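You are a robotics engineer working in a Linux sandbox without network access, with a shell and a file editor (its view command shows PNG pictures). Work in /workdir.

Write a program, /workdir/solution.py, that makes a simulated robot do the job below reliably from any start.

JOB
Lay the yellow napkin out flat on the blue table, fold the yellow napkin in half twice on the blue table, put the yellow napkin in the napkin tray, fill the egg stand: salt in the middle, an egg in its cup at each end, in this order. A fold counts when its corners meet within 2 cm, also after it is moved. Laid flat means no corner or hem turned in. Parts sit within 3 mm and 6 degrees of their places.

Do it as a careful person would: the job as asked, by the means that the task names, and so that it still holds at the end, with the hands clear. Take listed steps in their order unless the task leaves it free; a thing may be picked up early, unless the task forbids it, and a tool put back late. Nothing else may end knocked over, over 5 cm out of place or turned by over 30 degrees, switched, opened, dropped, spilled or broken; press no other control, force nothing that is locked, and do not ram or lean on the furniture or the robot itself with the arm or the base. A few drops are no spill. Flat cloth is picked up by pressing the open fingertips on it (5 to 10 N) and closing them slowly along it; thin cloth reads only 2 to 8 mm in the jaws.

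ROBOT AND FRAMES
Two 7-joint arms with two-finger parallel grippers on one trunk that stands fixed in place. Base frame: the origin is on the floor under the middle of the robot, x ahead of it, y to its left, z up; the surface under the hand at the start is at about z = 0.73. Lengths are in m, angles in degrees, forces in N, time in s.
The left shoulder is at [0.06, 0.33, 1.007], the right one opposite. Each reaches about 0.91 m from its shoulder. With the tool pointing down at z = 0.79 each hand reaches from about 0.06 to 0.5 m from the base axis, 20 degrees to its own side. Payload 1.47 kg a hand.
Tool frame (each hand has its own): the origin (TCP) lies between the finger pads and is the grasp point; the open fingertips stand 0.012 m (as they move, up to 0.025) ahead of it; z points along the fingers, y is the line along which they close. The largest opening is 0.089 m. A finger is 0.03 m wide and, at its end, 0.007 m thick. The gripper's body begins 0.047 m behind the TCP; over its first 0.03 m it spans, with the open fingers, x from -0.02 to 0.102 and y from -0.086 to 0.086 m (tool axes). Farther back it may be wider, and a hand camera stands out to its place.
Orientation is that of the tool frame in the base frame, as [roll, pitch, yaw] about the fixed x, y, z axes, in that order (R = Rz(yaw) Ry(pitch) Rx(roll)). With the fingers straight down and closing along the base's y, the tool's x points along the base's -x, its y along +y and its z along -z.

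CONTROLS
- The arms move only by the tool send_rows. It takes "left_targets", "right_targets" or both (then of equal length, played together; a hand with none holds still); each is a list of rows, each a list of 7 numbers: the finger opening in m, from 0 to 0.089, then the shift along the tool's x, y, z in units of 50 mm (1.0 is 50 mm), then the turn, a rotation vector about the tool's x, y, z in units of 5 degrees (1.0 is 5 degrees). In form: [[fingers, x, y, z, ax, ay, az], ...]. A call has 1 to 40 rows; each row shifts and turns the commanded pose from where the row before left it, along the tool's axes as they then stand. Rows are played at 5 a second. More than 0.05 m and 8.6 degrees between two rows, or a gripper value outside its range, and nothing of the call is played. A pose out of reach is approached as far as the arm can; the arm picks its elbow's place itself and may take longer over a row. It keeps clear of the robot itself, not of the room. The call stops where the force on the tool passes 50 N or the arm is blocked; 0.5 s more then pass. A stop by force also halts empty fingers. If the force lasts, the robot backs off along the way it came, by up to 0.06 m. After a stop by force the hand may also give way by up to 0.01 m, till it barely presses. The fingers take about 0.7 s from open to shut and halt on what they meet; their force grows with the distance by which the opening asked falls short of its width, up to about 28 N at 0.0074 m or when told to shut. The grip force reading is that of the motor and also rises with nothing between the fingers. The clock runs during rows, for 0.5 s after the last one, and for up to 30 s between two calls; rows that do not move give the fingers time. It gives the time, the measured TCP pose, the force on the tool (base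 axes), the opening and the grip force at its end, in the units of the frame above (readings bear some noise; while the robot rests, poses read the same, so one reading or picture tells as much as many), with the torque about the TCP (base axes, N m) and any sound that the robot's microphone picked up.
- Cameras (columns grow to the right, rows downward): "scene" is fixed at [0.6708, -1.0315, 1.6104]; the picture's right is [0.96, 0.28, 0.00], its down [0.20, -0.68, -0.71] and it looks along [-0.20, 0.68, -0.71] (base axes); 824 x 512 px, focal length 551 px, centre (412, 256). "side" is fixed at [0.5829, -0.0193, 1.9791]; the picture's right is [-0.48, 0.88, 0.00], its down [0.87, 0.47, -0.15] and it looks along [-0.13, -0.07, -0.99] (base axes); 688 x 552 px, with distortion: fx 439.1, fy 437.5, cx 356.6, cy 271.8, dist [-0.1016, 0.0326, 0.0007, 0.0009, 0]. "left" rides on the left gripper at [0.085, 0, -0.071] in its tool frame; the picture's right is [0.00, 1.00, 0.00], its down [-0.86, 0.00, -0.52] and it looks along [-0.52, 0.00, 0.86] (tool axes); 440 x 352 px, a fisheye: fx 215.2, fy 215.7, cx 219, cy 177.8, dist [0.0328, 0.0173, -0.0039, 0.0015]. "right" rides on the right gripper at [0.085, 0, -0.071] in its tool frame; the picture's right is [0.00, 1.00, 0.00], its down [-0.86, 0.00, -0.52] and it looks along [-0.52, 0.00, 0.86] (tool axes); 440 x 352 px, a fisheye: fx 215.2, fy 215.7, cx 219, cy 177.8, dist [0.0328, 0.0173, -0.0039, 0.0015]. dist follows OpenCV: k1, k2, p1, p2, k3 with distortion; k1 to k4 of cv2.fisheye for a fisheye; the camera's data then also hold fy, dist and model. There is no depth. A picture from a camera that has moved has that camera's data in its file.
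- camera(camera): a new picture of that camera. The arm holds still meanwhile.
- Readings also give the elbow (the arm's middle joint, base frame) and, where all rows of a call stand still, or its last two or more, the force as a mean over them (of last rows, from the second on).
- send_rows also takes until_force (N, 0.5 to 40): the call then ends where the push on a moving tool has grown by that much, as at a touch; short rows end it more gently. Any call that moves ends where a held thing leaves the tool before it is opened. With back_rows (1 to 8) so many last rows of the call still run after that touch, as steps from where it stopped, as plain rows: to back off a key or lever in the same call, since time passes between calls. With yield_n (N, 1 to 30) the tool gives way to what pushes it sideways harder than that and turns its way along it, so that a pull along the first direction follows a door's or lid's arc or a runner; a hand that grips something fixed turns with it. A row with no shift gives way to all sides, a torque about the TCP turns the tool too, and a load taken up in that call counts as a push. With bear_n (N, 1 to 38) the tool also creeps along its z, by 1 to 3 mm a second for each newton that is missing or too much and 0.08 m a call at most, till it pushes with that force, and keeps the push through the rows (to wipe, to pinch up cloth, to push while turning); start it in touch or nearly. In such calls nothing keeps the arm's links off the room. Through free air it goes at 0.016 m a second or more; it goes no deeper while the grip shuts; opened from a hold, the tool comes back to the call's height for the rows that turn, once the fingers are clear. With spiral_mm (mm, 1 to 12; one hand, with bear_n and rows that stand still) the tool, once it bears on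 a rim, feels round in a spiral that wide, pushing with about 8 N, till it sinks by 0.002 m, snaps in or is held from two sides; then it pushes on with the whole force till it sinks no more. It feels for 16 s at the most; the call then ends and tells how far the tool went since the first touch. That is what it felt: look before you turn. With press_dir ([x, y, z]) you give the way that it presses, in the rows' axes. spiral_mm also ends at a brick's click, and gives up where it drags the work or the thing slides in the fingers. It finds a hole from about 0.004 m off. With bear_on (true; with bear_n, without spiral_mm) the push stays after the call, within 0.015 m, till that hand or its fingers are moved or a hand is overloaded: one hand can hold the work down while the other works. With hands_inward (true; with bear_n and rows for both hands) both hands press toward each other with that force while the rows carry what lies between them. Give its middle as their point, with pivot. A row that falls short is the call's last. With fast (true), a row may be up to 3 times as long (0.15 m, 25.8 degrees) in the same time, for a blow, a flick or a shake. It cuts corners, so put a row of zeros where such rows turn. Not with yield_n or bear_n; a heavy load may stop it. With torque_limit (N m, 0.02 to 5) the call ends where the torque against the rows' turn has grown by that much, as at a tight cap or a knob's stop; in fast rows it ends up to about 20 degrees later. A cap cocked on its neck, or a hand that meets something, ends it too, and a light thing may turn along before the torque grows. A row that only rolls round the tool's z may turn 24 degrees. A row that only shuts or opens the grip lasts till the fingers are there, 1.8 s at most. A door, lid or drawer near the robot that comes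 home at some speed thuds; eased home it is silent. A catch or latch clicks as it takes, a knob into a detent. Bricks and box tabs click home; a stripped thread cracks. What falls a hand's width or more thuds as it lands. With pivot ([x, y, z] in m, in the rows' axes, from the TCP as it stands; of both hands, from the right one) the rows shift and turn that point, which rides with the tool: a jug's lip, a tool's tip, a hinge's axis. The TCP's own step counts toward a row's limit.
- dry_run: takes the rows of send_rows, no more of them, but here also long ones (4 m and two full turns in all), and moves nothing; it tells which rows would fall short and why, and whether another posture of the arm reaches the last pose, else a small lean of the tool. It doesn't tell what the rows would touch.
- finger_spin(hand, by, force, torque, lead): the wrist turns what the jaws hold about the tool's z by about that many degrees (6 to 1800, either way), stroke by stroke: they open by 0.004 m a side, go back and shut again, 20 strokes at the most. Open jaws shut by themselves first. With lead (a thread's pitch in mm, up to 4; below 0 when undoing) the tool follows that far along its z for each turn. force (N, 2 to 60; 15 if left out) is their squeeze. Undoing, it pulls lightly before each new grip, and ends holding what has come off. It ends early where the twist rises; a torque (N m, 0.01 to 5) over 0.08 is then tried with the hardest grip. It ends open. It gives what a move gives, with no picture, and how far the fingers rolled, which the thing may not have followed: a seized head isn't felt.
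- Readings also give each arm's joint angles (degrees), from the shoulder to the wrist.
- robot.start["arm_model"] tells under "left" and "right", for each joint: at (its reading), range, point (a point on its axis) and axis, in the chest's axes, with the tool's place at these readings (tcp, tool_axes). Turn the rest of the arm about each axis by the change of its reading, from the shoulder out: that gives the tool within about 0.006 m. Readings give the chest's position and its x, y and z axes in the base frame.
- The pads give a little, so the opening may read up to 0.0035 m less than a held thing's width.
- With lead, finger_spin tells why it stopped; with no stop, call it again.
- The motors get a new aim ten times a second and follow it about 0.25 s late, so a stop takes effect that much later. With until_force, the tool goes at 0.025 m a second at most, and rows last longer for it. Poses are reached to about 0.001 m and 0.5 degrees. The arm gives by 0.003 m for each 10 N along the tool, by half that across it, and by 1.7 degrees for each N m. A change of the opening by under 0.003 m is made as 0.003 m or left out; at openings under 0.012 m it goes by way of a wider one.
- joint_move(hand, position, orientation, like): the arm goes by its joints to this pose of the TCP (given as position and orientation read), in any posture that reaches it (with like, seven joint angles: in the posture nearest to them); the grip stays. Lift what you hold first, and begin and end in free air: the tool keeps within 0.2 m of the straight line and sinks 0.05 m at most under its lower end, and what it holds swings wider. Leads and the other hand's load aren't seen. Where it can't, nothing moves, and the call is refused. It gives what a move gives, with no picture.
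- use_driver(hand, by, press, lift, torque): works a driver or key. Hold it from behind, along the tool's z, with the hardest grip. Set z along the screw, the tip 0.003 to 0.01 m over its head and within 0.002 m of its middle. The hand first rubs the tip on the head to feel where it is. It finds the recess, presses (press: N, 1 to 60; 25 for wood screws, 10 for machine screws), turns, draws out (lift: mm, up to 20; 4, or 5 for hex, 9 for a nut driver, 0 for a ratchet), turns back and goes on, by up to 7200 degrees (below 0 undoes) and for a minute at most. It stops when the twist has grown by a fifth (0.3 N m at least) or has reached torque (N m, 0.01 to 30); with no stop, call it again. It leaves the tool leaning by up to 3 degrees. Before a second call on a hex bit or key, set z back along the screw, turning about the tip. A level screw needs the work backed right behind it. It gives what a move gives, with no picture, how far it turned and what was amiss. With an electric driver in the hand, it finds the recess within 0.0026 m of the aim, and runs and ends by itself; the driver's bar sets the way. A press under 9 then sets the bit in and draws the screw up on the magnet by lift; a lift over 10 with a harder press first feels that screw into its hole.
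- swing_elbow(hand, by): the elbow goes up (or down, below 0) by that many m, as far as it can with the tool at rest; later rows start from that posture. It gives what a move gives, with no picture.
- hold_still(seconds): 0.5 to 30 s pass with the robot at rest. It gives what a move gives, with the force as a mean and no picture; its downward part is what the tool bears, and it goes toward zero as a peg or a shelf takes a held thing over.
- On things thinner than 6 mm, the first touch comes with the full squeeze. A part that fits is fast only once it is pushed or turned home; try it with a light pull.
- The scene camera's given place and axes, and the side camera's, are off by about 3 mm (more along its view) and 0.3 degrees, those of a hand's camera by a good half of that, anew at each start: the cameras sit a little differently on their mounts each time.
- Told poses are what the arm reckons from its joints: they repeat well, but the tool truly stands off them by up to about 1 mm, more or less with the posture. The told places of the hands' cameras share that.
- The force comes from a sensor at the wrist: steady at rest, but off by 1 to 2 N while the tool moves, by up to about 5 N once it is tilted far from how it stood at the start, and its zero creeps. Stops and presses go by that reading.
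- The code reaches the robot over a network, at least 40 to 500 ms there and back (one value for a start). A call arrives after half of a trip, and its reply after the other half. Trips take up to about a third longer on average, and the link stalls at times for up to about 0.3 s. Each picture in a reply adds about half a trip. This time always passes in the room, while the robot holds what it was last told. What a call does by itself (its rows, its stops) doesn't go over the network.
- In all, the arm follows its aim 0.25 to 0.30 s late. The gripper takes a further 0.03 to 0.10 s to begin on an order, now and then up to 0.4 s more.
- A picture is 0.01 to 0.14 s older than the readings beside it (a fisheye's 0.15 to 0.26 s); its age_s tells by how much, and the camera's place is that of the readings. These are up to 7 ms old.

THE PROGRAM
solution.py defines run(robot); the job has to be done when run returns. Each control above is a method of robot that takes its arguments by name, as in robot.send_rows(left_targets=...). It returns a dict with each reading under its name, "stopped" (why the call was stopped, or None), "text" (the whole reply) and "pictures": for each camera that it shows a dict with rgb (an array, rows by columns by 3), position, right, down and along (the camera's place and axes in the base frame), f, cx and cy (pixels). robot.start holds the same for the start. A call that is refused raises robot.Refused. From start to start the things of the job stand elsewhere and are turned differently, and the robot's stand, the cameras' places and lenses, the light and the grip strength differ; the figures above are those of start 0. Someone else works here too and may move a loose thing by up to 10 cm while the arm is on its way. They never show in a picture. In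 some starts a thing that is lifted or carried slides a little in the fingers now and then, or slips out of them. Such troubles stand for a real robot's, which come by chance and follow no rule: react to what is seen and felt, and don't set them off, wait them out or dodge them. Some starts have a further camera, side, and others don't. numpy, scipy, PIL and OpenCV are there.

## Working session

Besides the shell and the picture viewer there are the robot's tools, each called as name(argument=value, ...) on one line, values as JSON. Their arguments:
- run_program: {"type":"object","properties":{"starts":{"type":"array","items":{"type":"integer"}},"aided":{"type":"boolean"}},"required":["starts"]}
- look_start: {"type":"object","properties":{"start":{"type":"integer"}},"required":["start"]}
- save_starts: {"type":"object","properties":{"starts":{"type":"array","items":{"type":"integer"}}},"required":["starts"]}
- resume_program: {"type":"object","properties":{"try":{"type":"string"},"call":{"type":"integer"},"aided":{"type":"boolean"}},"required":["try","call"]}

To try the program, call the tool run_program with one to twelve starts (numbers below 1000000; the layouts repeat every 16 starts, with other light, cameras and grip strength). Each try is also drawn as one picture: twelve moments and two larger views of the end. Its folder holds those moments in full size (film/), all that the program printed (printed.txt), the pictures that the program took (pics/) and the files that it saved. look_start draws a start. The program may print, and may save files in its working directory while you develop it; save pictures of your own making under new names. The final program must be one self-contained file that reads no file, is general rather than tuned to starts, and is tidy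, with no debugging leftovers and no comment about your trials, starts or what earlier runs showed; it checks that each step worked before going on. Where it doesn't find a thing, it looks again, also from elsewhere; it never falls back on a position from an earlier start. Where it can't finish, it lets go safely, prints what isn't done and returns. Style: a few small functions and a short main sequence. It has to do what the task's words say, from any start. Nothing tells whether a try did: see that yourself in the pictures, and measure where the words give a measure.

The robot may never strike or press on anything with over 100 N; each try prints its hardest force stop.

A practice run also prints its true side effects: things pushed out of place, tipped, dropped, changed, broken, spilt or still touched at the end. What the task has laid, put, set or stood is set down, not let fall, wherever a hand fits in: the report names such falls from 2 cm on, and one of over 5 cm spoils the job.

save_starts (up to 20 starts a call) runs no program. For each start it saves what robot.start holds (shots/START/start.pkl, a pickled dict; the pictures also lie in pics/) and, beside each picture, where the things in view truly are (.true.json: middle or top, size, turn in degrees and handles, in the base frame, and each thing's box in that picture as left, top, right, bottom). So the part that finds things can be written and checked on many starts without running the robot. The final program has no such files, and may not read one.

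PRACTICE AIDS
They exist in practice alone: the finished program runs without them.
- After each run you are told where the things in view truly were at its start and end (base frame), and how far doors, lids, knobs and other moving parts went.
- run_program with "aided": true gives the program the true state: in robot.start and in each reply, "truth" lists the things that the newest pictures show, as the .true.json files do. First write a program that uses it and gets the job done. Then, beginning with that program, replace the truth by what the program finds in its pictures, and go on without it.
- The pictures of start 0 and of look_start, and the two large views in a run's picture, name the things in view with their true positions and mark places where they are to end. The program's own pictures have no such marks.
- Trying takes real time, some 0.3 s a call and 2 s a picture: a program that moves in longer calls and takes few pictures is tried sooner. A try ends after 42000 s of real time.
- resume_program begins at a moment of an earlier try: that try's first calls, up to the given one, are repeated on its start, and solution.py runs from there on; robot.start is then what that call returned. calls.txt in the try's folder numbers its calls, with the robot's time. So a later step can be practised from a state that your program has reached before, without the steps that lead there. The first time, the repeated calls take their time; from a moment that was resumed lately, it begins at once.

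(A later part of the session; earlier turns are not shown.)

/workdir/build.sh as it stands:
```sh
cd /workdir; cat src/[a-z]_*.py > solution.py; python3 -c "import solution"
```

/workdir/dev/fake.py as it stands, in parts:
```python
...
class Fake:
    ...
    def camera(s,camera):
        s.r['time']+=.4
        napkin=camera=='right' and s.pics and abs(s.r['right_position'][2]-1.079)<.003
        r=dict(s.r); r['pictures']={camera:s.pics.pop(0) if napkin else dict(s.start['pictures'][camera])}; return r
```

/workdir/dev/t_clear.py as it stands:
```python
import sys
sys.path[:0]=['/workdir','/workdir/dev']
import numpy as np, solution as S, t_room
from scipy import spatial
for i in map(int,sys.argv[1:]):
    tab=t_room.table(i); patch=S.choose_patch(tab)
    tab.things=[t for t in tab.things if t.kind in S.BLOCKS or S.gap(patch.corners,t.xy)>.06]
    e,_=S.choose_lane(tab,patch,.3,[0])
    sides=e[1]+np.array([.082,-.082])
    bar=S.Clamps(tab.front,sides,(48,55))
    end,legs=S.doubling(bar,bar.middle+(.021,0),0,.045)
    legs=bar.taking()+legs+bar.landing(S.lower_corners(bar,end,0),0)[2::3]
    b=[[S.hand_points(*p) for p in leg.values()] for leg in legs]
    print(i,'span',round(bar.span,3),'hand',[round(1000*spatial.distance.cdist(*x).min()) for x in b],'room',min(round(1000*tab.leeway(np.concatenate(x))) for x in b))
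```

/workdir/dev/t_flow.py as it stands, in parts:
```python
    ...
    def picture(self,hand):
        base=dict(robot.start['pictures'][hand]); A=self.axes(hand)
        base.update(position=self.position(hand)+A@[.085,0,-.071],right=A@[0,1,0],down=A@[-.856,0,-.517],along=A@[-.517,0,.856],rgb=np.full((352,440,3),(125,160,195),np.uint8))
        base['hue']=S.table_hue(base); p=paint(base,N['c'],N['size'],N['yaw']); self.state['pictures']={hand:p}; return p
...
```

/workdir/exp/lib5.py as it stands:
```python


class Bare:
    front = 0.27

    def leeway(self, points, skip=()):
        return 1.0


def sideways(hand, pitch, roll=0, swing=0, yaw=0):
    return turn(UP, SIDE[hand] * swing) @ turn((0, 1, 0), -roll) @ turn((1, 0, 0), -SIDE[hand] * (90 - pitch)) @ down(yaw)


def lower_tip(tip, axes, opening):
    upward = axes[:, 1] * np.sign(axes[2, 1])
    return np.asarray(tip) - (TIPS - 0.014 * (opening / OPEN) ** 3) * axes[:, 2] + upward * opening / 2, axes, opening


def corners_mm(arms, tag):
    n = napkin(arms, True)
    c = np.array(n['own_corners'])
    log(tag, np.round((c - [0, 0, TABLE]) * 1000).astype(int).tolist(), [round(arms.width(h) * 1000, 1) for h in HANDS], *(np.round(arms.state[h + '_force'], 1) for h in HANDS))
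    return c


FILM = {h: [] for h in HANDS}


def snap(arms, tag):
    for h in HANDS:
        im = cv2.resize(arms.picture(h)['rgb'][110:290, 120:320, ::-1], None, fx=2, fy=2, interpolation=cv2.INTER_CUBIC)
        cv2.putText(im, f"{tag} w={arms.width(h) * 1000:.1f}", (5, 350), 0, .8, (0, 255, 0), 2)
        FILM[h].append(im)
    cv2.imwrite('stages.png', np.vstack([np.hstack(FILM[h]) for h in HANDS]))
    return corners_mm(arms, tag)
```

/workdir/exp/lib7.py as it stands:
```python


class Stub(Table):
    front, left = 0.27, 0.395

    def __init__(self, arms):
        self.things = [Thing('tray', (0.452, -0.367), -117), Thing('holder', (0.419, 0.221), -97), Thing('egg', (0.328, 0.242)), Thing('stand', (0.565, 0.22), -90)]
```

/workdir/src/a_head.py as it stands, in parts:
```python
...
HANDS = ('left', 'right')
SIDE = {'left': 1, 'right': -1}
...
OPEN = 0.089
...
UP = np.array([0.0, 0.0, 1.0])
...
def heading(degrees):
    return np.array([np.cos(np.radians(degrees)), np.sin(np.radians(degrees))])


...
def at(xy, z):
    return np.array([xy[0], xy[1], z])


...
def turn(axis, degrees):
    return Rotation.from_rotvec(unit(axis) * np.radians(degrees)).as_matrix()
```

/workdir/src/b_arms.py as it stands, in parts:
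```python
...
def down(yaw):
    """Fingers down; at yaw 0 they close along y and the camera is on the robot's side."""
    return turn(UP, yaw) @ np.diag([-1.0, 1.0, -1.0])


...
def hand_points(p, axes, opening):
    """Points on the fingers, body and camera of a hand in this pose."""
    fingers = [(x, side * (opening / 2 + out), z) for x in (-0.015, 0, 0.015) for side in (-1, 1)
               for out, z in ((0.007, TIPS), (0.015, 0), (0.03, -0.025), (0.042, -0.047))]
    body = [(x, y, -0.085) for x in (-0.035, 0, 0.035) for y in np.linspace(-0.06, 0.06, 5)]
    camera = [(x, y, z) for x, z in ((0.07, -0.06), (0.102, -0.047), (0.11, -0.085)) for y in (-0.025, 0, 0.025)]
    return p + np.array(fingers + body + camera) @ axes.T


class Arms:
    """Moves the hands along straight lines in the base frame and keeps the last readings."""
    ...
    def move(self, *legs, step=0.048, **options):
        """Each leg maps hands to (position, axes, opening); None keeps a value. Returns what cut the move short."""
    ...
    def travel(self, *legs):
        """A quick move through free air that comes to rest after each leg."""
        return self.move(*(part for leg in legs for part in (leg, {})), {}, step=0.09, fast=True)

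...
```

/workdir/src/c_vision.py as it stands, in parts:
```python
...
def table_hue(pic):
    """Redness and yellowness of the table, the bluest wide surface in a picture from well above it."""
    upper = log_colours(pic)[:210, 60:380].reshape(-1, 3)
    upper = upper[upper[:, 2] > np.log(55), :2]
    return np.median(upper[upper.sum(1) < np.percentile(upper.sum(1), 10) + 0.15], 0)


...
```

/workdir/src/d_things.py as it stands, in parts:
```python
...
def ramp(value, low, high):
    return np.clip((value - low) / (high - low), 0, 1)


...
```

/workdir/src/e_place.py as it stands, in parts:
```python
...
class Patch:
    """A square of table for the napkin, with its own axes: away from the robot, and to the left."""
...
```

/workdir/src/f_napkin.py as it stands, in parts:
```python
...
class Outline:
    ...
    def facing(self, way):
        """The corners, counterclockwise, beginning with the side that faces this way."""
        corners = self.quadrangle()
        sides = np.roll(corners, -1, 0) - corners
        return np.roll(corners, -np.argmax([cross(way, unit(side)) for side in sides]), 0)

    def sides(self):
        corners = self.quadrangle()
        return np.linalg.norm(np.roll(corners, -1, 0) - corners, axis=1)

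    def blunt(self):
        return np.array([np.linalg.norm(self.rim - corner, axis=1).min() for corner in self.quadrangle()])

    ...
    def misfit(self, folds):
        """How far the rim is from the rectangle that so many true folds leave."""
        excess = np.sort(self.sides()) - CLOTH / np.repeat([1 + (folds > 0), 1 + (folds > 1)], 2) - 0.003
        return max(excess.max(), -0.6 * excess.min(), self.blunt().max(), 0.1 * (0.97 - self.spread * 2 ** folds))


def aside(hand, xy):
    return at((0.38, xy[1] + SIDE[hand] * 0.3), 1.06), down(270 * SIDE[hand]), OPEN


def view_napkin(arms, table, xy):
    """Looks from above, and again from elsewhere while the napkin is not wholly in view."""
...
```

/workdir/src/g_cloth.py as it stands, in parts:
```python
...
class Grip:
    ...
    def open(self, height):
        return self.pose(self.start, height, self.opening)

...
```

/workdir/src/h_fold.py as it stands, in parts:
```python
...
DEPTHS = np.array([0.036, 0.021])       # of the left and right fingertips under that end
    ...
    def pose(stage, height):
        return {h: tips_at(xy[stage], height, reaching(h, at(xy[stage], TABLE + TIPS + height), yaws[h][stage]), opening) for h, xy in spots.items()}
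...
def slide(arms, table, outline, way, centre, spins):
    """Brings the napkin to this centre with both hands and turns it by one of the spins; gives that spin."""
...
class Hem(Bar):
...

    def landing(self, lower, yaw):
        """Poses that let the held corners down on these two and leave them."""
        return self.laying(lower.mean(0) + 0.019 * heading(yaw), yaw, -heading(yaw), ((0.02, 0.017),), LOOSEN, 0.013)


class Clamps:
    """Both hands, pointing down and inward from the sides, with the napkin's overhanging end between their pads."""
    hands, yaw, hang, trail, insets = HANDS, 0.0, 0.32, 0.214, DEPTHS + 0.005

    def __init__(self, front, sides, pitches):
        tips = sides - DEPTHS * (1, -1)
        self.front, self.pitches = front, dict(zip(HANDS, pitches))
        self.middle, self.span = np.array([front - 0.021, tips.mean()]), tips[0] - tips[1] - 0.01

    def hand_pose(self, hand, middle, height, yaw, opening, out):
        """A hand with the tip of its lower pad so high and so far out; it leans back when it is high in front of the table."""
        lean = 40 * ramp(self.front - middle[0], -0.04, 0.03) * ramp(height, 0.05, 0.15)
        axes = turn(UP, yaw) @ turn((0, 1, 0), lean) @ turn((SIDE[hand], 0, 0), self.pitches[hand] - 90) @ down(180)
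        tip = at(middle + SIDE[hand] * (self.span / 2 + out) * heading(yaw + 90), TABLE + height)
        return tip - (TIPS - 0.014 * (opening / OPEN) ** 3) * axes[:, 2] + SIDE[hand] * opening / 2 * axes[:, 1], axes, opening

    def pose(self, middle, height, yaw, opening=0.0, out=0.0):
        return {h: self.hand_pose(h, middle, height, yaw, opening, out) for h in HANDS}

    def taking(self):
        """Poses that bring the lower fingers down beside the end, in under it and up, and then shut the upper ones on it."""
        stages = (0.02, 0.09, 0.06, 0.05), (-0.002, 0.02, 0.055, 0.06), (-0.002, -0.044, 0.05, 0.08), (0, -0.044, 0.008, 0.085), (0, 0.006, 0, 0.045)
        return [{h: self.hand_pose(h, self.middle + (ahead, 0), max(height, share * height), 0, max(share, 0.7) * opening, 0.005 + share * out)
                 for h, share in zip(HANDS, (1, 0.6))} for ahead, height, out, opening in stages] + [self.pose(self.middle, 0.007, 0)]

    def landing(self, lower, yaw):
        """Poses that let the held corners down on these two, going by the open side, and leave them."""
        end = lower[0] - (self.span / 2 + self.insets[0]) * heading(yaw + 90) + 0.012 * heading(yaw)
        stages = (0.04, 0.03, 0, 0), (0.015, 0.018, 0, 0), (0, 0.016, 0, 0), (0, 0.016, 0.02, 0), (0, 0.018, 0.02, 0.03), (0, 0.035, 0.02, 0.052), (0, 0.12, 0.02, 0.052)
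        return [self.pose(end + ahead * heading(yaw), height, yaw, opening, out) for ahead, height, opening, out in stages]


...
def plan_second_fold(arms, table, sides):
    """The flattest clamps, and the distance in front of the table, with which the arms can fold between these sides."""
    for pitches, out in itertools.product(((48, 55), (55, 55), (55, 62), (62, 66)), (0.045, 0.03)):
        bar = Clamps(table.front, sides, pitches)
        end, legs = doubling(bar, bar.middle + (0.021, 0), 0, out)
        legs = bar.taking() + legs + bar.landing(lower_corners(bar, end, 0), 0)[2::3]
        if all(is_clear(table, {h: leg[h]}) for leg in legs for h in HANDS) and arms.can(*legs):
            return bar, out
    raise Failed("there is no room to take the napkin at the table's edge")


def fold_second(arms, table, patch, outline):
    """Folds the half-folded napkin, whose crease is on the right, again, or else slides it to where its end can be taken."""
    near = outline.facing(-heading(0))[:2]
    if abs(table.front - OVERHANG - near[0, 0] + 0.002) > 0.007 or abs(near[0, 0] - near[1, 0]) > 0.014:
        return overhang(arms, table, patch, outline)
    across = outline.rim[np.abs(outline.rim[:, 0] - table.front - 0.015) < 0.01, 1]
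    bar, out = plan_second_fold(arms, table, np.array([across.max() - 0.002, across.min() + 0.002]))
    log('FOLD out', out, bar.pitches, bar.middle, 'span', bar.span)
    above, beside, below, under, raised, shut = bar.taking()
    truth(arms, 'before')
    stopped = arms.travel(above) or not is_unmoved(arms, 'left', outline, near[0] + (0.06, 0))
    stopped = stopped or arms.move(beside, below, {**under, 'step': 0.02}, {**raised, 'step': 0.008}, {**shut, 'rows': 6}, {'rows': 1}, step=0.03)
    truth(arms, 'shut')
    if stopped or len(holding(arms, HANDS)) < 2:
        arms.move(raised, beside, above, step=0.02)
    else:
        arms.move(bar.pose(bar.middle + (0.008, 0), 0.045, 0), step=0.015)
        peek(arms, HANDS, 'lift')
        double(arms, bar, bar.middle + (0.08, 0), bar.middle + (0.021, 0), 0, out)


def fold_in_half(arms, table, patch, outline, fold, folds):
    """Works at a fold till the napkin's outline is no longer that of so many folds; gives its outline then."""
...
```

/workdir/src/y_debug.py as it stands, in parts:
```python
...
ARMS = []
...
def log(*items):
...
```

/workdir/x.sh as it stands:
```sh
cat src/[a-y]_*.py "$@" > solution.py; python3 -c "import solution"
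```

```bash
cd /workdir; cat > exp/e47.py <<'EOF'

SLACK, FLAT = 0.022, 38
Base = Clamps


class Clamps(Base):
    def __init__(self, front, sides, pitches):
        super().__init__(front, sides, pitches)
        self.wide = self.span
        self.span += 0.01 - SLACK

    def taking(self):
        span, self.span = self.span, self.wide
        poses = Base.taking(self)[:4]
        pitches, self.pitches = self.pitches, dict(self.pitches, left=FLAT)
        poses += Base.taking(self)[4:]
        self.span, self.pitches = span, pitches
        return poses


_double, _lay = double, lay


def double(arms, bar, *a):
    bar.pitches['left'] = FLAT
    snap(arms, 'lift')
    _double(arms, bar, *a)


def lay(arms, legs):
    snap(arms, 'look')
    *path, end, opened, stroked, raised, clear = legs
    arms.move(*path, {**end, 'step': 0.015}, {'rows': 1}, step=0.035)
    snap(arms, 'down')
    arms.move({**opened, 'rows': 2}, {'rows': 1})
    snap(arms, 'open')
    arms.move({**stroked, 'step': 0.01}, {**raised, 'step': 0.02})
    snap(arms, 'out')
    arms.move(clear)


def side_looks(arms, corner):
    ims = []
    for yaw, lean in ((0, 0), (90, 0)):
        axes = down(yaw) @ turn((0, 1, 0), 0)
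        p = at(corner + heading(yaw) * -0.02, 0.80)
        arms.travel({'left': (at(p, 0.9), axes, OPEN)}, {'left': (p, axes, OPEN)})
        ims.append(cv2.resize(arms.picture('left')['rgb'][100:300, 100:340, ::-1], None, fx=3, fy=3, interpolation=cv2.INTER_CUBIC))
        arms.travel({'left': (at(p, 0.9),)})
    cv2.imwrite('sides.png', np.hstack(ims))


def run(robot):
    arms = Arms(robot)
    ARMS.append(arms)
    table = Stub(arms)
    patch = Patch((0.47, -0.04), 0)
    arms.hue['right'] = table_hue(robot.camera(camera='right')['pictures']['right'])
    outline = view_napkin(arms, table, np.array([0.45, -0.04]))
    arms.picture('left')
    try:
        slide(arms, table, outline, patch.away, patch.centre, (-85, -75, -60))
        outline = fold_in_half(arms, table, patch, view_napkin(arms, table, patch.centre), fold_second, 1)
        log('QUARTER', outline.misfit(2), outline.sides(), outline.blunt())
        arms.travel({'right': aside('right', outline.middle)})
        side_looks(arms, outline.facing(-heading(0))[0])
    except Exception:
        import traceback
        log(*traceback.format_exc().split('\n')[-6:])
EOF
python3 - <<'EOF'
p='/workdir/src/h_fold.py'; s=open(p).read()
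print(s.count('arms.move(bar.pose(bar.middle + (0.008, 0), 0.045, 0), step=0.015)'))
EOF
sed -i 's/^SLACK, FLAT = 0.022, 38/SLACK, FLAT = 0.022, 38/' exp/e47.py
python3 - <<'EOF'
p='/workdir/exp/e47.py'; s=open(p).read()
s=s.replace("""        self.span, self.pitches = span, pitches
        return poses""","""        self.span, self.pitches = span, pitches
        self.calls = getattr(self, 'calls', 0) + 1
        if self.calls == 2:
            self.pitches['left'] = FLAT
        return poses""")
open(p,'w').write(s)
EOF
sh x.sh exp/lib5.py exp/lib7.py exp/e47.py
```

```text
1
```

resume_program(try="037_start53", call=152, aided=true)

```text
start 53: the program ran to its end; ended at 311 s after 84 calls; force stops 1, the hardest at 50 N; side effects: none; picture: runs/047_start53/film.png
truly, at the start (base frame, m): yellow napkin middle [0.441, -0.096, 0.751], its own corners [[0.516, -0.093, 0.731], [0.486, -0.186, 0.731], [0.426, -0.164, 0.731], [0.433, 0.031, 0.731]], 21% lying open; blue table top [0.551, -0.115, 0.73], turned -90.0 degrees; tray top [0.452, -0.367, 0.736], turned -117.0 degrees; egg cup middle [0.428, 0.334, 0.753], turned -98.0 degrees; boiled egg middle [0.327, 0.326, 0.758], turned 25.0 degrees; egg cup middle [0.352, 0.102, 0.753], turned 173.0 degrees; boiled egg middle [0.328, 0.242, 0.75], turned -71.0 degrees; salt shaker middle [0.49, 0.053, 0.76], turned 147.0 degrees; pulp egg holder middle [0.419, 0.221, 0.74], turned -97.0 degrees; egg stand middle [0.565, 0.22, 0.74], turned -90.0 degrees; napkin tray middle [0.452, -0.367, 0.744], turned -117.0 degrees
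truly, at the end (base frame, m): yellow napkin middle [0.409, -0.015, 0.734], its own corners [[0.34, 0.077, 0.745], [0.337, 0.063, 0.734], [0.336, 0.069, 0.734], [0.344, 0.075, 0.731]], 26% lying open; blue table top [0.551, -0.115, 0.73], turned -90.0 degrees; tray top [0.452, -0.367, 0.736], turned -117.0 degrees; egg cup middle [0.428, 0.334, 0.753], turned -98.0 degrees; boiled egg middle [0.327, 0.326, 0.758], turned 25.0 degrees; egg cup middle [0.665, 0.187, 0.753], turned 173.0 degrees; boiled egg middle [0.328, 0.242, 0.75], turned -71.0 degrees; salt shaker middle [0.664, 0.277, 0.76], turned 147.0 degrees; pulp egg holder middle [0.419, 0.221, 0.74], turned -97.0 degrees; egg stand middle [0.565, 0.22, 0.74], turned -90.0 degrees; napkin tray middle [0.452, -0.367, 0.744], turned -117.0 degrees
truly, parts that move: radio tuning knob turns from 0 (shut) to 270 (open) degrees: 0 at the start, 0 to 0 on the way, 0 at the end
```

```bash
cd /workdir; cat runs/047*/log.txt | grep -v "joints\|quad" | cut -c1-200 | tail -22; python3 - <<'EOF'
import cv2,numpy as np
a=cv2.imread('/workdir/runs/047_start53/stages.png'); b=cv2.imread('/workdir/runs/047_start53/sides.png')
b=cv2.resize(b,None,fx=a.shape[1]/b.shape[1]*.7,fy=a.shape[1]/b.shape[1]*.7)
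b=np.hstack([b,np.zeros((b.shape[0],a.shape[1]-b.shape[1],3),np.uint8)])
cv2.imwrite('/workdir/v/m.jpg',cv2.resize(np.vstack([a,b]),None,fx=.8,fy=.8))
EOF
```

```text
 255.5 view 3 0.506 [0.169, 0.333, 0.162, 0.331] [7.0, 4.0, 1.0, 3.0] own=[[0.242, 0.049, 0.73], [0.252, 0.036, 0.718], [0.574, 0.04, 0.731], [0.568, 0.05, 0.737]] top=0.744 open=0.5
 255.5 FOLD out 0.045 {'left': 48, 'right': 55} [0.2515, -0.04] span 0.084
 255.5 TRUTH before apart 332 own=[[0.242, 0.049, 0.73], [0.252, 0.036, 0.718], [0.574, 0.04, 0.731], [0.568, 0.05, 0.737]] top=0.744 open=0.5
 258.5 unmoved 0.961
 261.0 STOP stopped in row 9 (left hand): the force on the tool passed its limit at 50 N (the readings are from after the stop)
 261.0 TRUTH shut apart 331 own=[[0.243, 0.052, 0.733], [0.253, 0.04, 0.719], [0.574, 0.04, 0.731], [0.568, 0.05, 0.737]] top=0.744 open=0.5
 265.9 view 4 0.504 [0.327, 0.163, 0.333, 0.169] [5.0, 2.0, 3.0, 3.0] own=[[0.244, 0.056, 0.732], [0.254, 0.039, 0.72], [0.574, 0.04, 0.731], [0.568, 0.05, 0.737]] top=0.744 open=0.5
 265.9 FOLD out 0.045 {'left': 48, 'right': 55} [0.2515, -0.0355] span 0.083
 265.9 TRUTH before apart 330 own=[[0.244, 0.056, 0.732], [0.254, 0.039, 0.72], [0.574, 0.04, 0.731], [0.568, 0.05, 0.737]] top=0.744 open=0.5
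 268.7 unmoved 0.954
 275.8 TRUTH shut apart 321 own=[[0.255, 0.051, 0.768], [0.254, 0.037, 0.756], [0.574, 0.04, 0.731], [0.568, 0.05, 0.737]] top=0.768 open=0.49
 277.1 lift [[262, 45, 76], [261, 31, 64], [574, 40, 1], [568, 50, 7]] [2.0, 9.7] [0.2, -0.5, -0.2] [0.0, 0.4, -0.1]
 281.5 TRUTH hung apart 335 own=[[0.25, 0.044, 1.081], [0.241, 0.03, 1.073], [0.246, 0.037, 0.746], [0.26, 0.052, 0.753]] top=1.081 open=0.08
 287.5 corners [0.3245, 0.0685] [0.3225, -0.085] expected [[0.3025, 0.047], [0.3025, -0.103]]
 287.5 TRUTH look apart 109 own=[[0.386, 0.046, 0.828], [0.385, 0.032, 0.817], [0.337, 0.068, 0.744], [0.345, 0.073, 0.731]] top=0.828 open=0.27
 287.5 look [[386, 46, 98], [385, 32, 87], [337, 68, 14], [345, 73, 1]] [2.0, 9.7] [0.5, -0.4, 0.2] [0.7, 0.2, -0.3]
 290.6 down [[340, 67, 46], [339, 52, 35], [337, 68, 13], [345, 74, 1]] [2.0, 9.7] [0.4, -0.6, 0.4] [1.0, 0.8, -0.3]
 292.3 open [[347, 64, 46], [341, 50, 35], [337, 68, 13], [345, 74, 1]] [19.9, 19.5] [0.4, -0.3, 0.2] [0.4, 0.2, -0.4]
 294.6 out [[340, 77, 15], [337, 63, 4], [336, 69, 4], [344, 75, 1]] [19.9, 19.5] [0.0, -0.8, 0.1] [0.4, 0.6, -0.1]
 296.2 TRUTH released apart 18 own=[[0.34, 0.077, 0.745], [0.337, 0.063, 0.734], [0.336, 0.069, 0.734], [0.344, 0.075, 0.731]] top=0.757 open=0.26
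 298.7 view 8 0.265 [0.169, 0.169, 0.171, 0.169] [3.0, 7.0, 2.0, 1.0] own=[[0.34, 0.077, 0.745], [0.337, 0.063, 0.734], [0.336, 0.069, 0.734], [0.344, 0.075, 0.731]] top=0.757 open=0.26
 298.7 QUARTER 0.007 [0.1695, 0.1686, 0.1713, 0.1689] [0.0034, 0.0072, 0.0016, 0.001]
```

View /workdir/v/m.jpg

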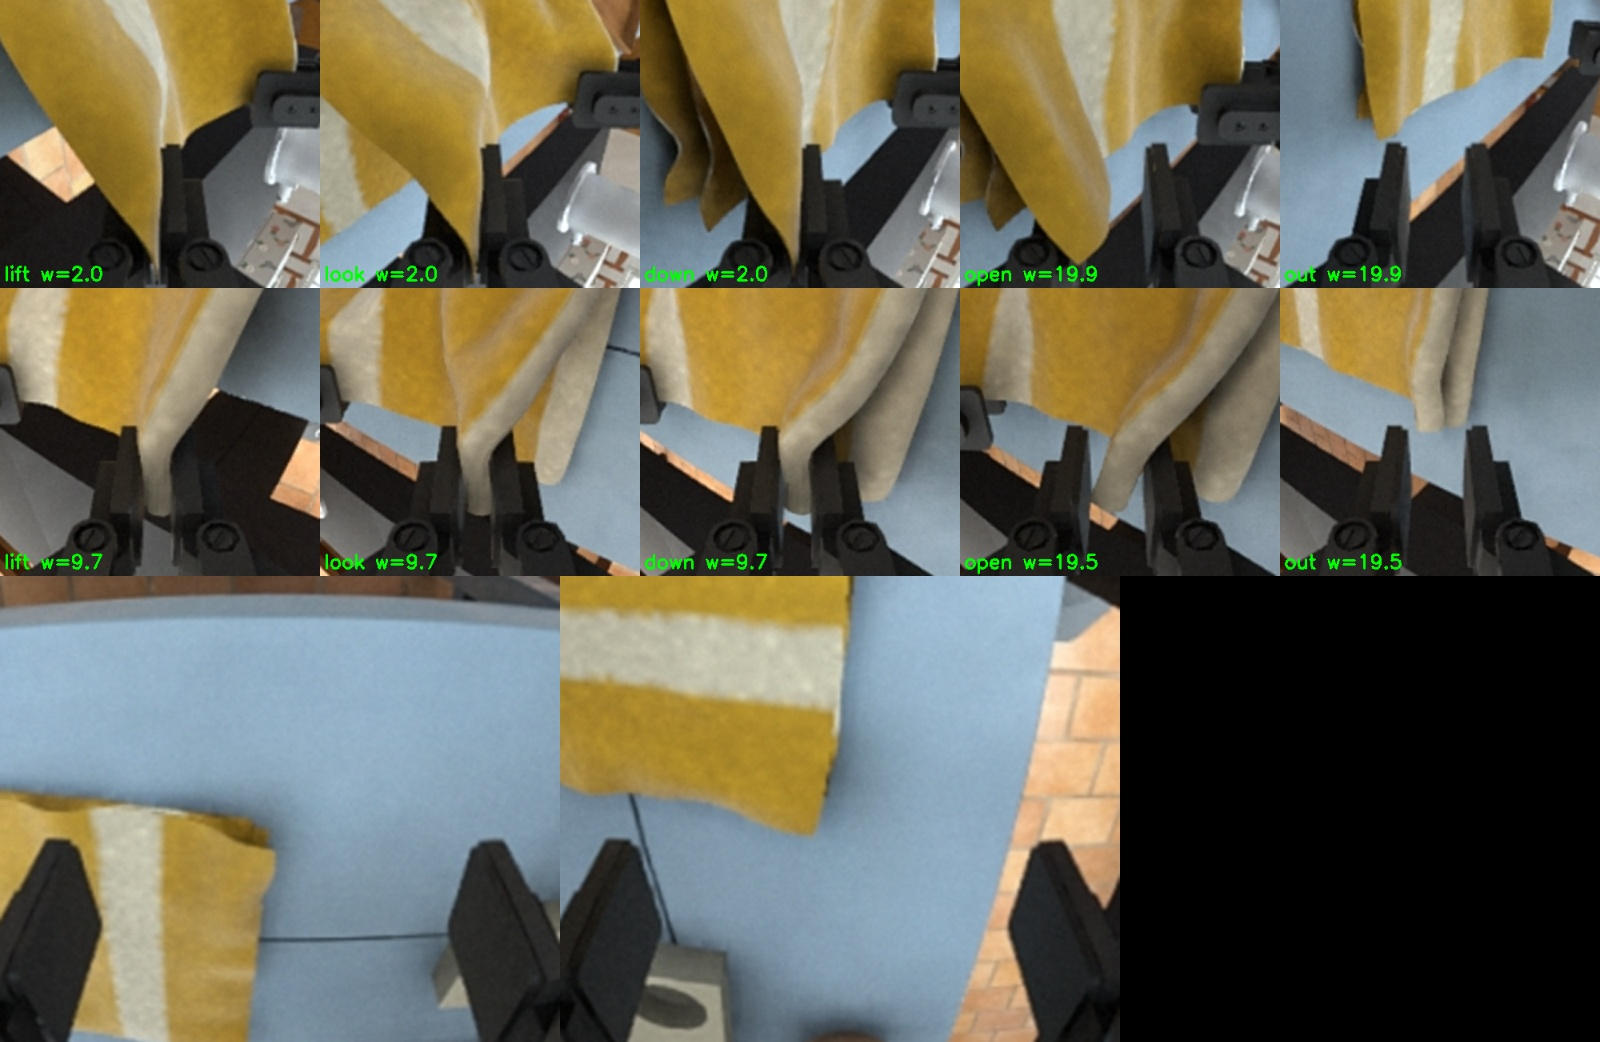

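```bash
cd /workdir; python3 - <<'EOF'
p='src/h_fold.py'; s=open(p).read()
s=s.replace("np.array([front - 0.021, tips.mean()]), tips[0] - tips[1] - 0.01","np.array([front - 0.02, tips.mean()]), tips[0] - tips[1] - 0.02")
s=s.replace("""        \"\"\"A hand with the tip of its lower pad so high and so far out; it leans back when it is high in front of the table.\"\"\"
        lean = 40 * ramp(self.front - middle[0], -0.04, 0.03) * ramp(height, 0.05, 0.15)
        axes = turn(UP, yaw) @ turn((0, 1, 0), lean) @ turn((SIDE[hand], 0, 0), self.pitches[hand] - 90) @ down(180)
""","""        \"\"\"A hand with the tip of its lower pad so high and so far out; it leans back when it is high in front of the table.\"\"\"
        lean = 40 * ramp(self.front - middle[0], -0.04, 0.03) * ramp(height, 0.05, 0.15)
        pitch = self.pitches[hand] - 10 * (hand == 'left' and out < 0.06) * ramp(height, -0.012, 0.006)
        axes = turn(UP, yaw) @ turn((0, 1, 0), lean) @ turn((SIDE[hand], 0, 0), pitch - 90) @ down(180)
""")
old=s[s.index("        stages = (0.02, 0.09, 0.06, 0.05)"):s.index("    def landing(self, lower, yaw):\n        \"\"\"Poses that let the held corners down on these two, going")]
new='''        stages = (0.02, 0.09, 0.06, 0.05), (-0.005, 0.02, 0.055, 0.06), (-0.005, -0.044, 0.05, 0.08), (-0.005, -0.044, 0.008, 0.085), (-0.005, -0.012, 0, 0.06)
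        return [{h: self.hand_pose(h, self.middle + (ahead, 0), max(height, share * height), 0, max(share, 0.7) * opening, 0.01 + share * out)
                 for h, share in zip(HANDS, (1, 0.6))} for ahead, height, out, opening in stages] + [self.pose(self.middle, 0.007, 0, opening) for opening in (0.035, 0)]

'''
s=s.replace(old,new)
s=s.replace("bar.middle + (0.021, 0)","bar.middle + (0.02, 0)")
s=s.replace("""    above, beside, below, under, raised, shut = bar.taking()""","""    above, beside, below, under, *rising, raised, shut = bar.taking()""")
s=s.replace("""    stopped = stopped or arms.move(beside, below, {**under, 'step': 0.02}, {**raised, 'step': 0.008}, {**shut, 'rows': 6}, {'rows': 1}, step=0.03)
""","""    stopped = stopped or arms.move(beside) or arms.move(below, under, step=0.006, until_force=15)
    log('under', *(arms.state[h + '_force'] for h in HANDS))
    stopped = stopped or arms.move(*rising, raised, {**shut, 'rows': 6}, {'rows': 1}, step=0.008)
""")
s=s.replace("""        arms.move(raised, beside, above, step=0.02)""","""        arms.move(*[raised] * (not stopped), beside, above, step=0.02)""")
s=s.replace("    hands, yaw, hang, trail, insets = HANDS, 0.0, 0.32, 0.214, DEPTHS + 0.005","    hands, yaw, hang, trail, insets = HANDS, 0.0, 0.32, 0.214, DEPTHS + 0.005")
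open(p,'w').write(s)
p='src/b_arms.py'; s=open(p).read()
s=s.replace("body = [(x, y, -0.085) for x in (-0.035, 0, 0.035) for y in np.linspace(-0.06, 0.06, 5)]","body = [(x, y, z) for x in (-0.035, 0, 0.035) for y in np.linspace(-0.06, 0.06, 5) for z in (-0.085, -0.115)]")
open(p,'w').write(s)
EOF
sh build.sh; python3 dev/t_clear.py 0 1 2 3 4 5 6 9 10 11 12 14 15;  W=150 G='FOLD|Failed|File' python3 dev/t_flow.py 0 4 5 9 10 15| cut -c1-150
```

```text
0 span 0.087 hand [125, 102, 62, 6, 17, 27, 77, 77, 77, 77, 77, 77, 77, 77, 77, 152] room 44
1 span 0.087 hand [125, 102, 62, 6, 17, 27, 77, 77, 77, 77, 77, 77, 77, 77, 77, 152] room 29
2 span 0.087 hand [125, 102, 62, 6, 17, 27, 77, 77, 77, 77, 77, 77, 77, 77, 77, 152] room 42
3 span 0.087 hand [125, 102, 62, 6, 17, 27, 77, 77, 77, 77, 77, 77, 77, 77, 77, 152] room 44
4 span 0.087 hand [125, 102, 62, 6, 17, 27, 77, 77, 77, 77, 77, 77, 77, 77, 77, 152] room 36
5 span 0.087 hand [125, 102, 62, 6, 17, 27, 77, 77, 77, 77, 77, 77, 77, 77, 77, 152] room 26
6 span 0.087 hand [125, 102, 62, 6, 17, 27, 77, 77, 77, 77, 77, 77, 77, 77, 77, 152] room 27
9 span 0.087 hand [125, 102, 62, 6, 17, 27, 77, 77, 77, 77, 77, 77, 77, 77, 77, 152] room 23
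10 span 0.087 hand [125, 102, 62, 6, 17, 27, 77, 77, 77, 77, 77, 77, 77, 77, 77, 152] room 8
11 span 0.087 hand [125, 102, 62, 6, 17, 27, 77, 77, 77, 77, 77, 77, 77, 77, 77, 152] room 52
12 span 0.087 hand [125, 102, 62, 6, 17, 27, 77, 77, 77, 77, 77, 77, 77, 77, 77, 152] room 35
14 span 0.087 hand [125, 102, 62, 6, 17, 27, 77, 77, 77, 77, 77, 77, 77, 77, 77, 152] room 26
15 span 0.087 hand [125, 102, 62, 6, 17, 27, 77, 77, 77, 77, 77, 77, 77, 77, 77, 152] room 21
== layout 0 3.6 s
  36.0 FOLD out 0.040 lane [0.27, -0.19] 0 span 0.294
  85.0 FOLD out 0.045 {'left': 48, 'right': 55} [0.25, -0.1975] span 0.085
== layout 4 3.4 s
  36.6 FOLD out 0.040 lane [0.42, -0.105] 0 span 0.294
  85.4 FOLD out 0.045 {'left': 48, 'right': 55} [0.4, -0.1125] span 0.085
== layout 5 3.4 s
  36.6 FOLD out 0.040 lane [0.27, -0.025] 0 span 0.294
  87.4 FOLD out 0.045 {'left': 48, 'right': 55} [0.25, -0.0375] span 0.085
== layout 9 3.5 s
  35.8 FOLD out 0.040 lane [0.32, -0.06] 4 span 0.294
  84.8 FOLD out 0.045 {'left': 48, 'right': 55} [0.3, -0.0675] span 0.085
== layout 10 3.1 s
  36.2 FOLD out 0.040 lane [0.37, -0.185] 0 span 0.294
  85.0 FOLD out 0.045 {'left': 48, 'right': 55} [0.35, -0.1925] span 0.085
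== layout 15 2.7 s
  36.4 FOLD out 0.040 lane [0.37, -0.115] 0 span 0.294
  85.4 FOLD out 0.045 {'left': 48, 'right': 55} [0.35, -0.1225] span 0.085
```

```bash
cd /workdir; sh build.sh; cp -r src bak/048
```

```text
(no output)
```

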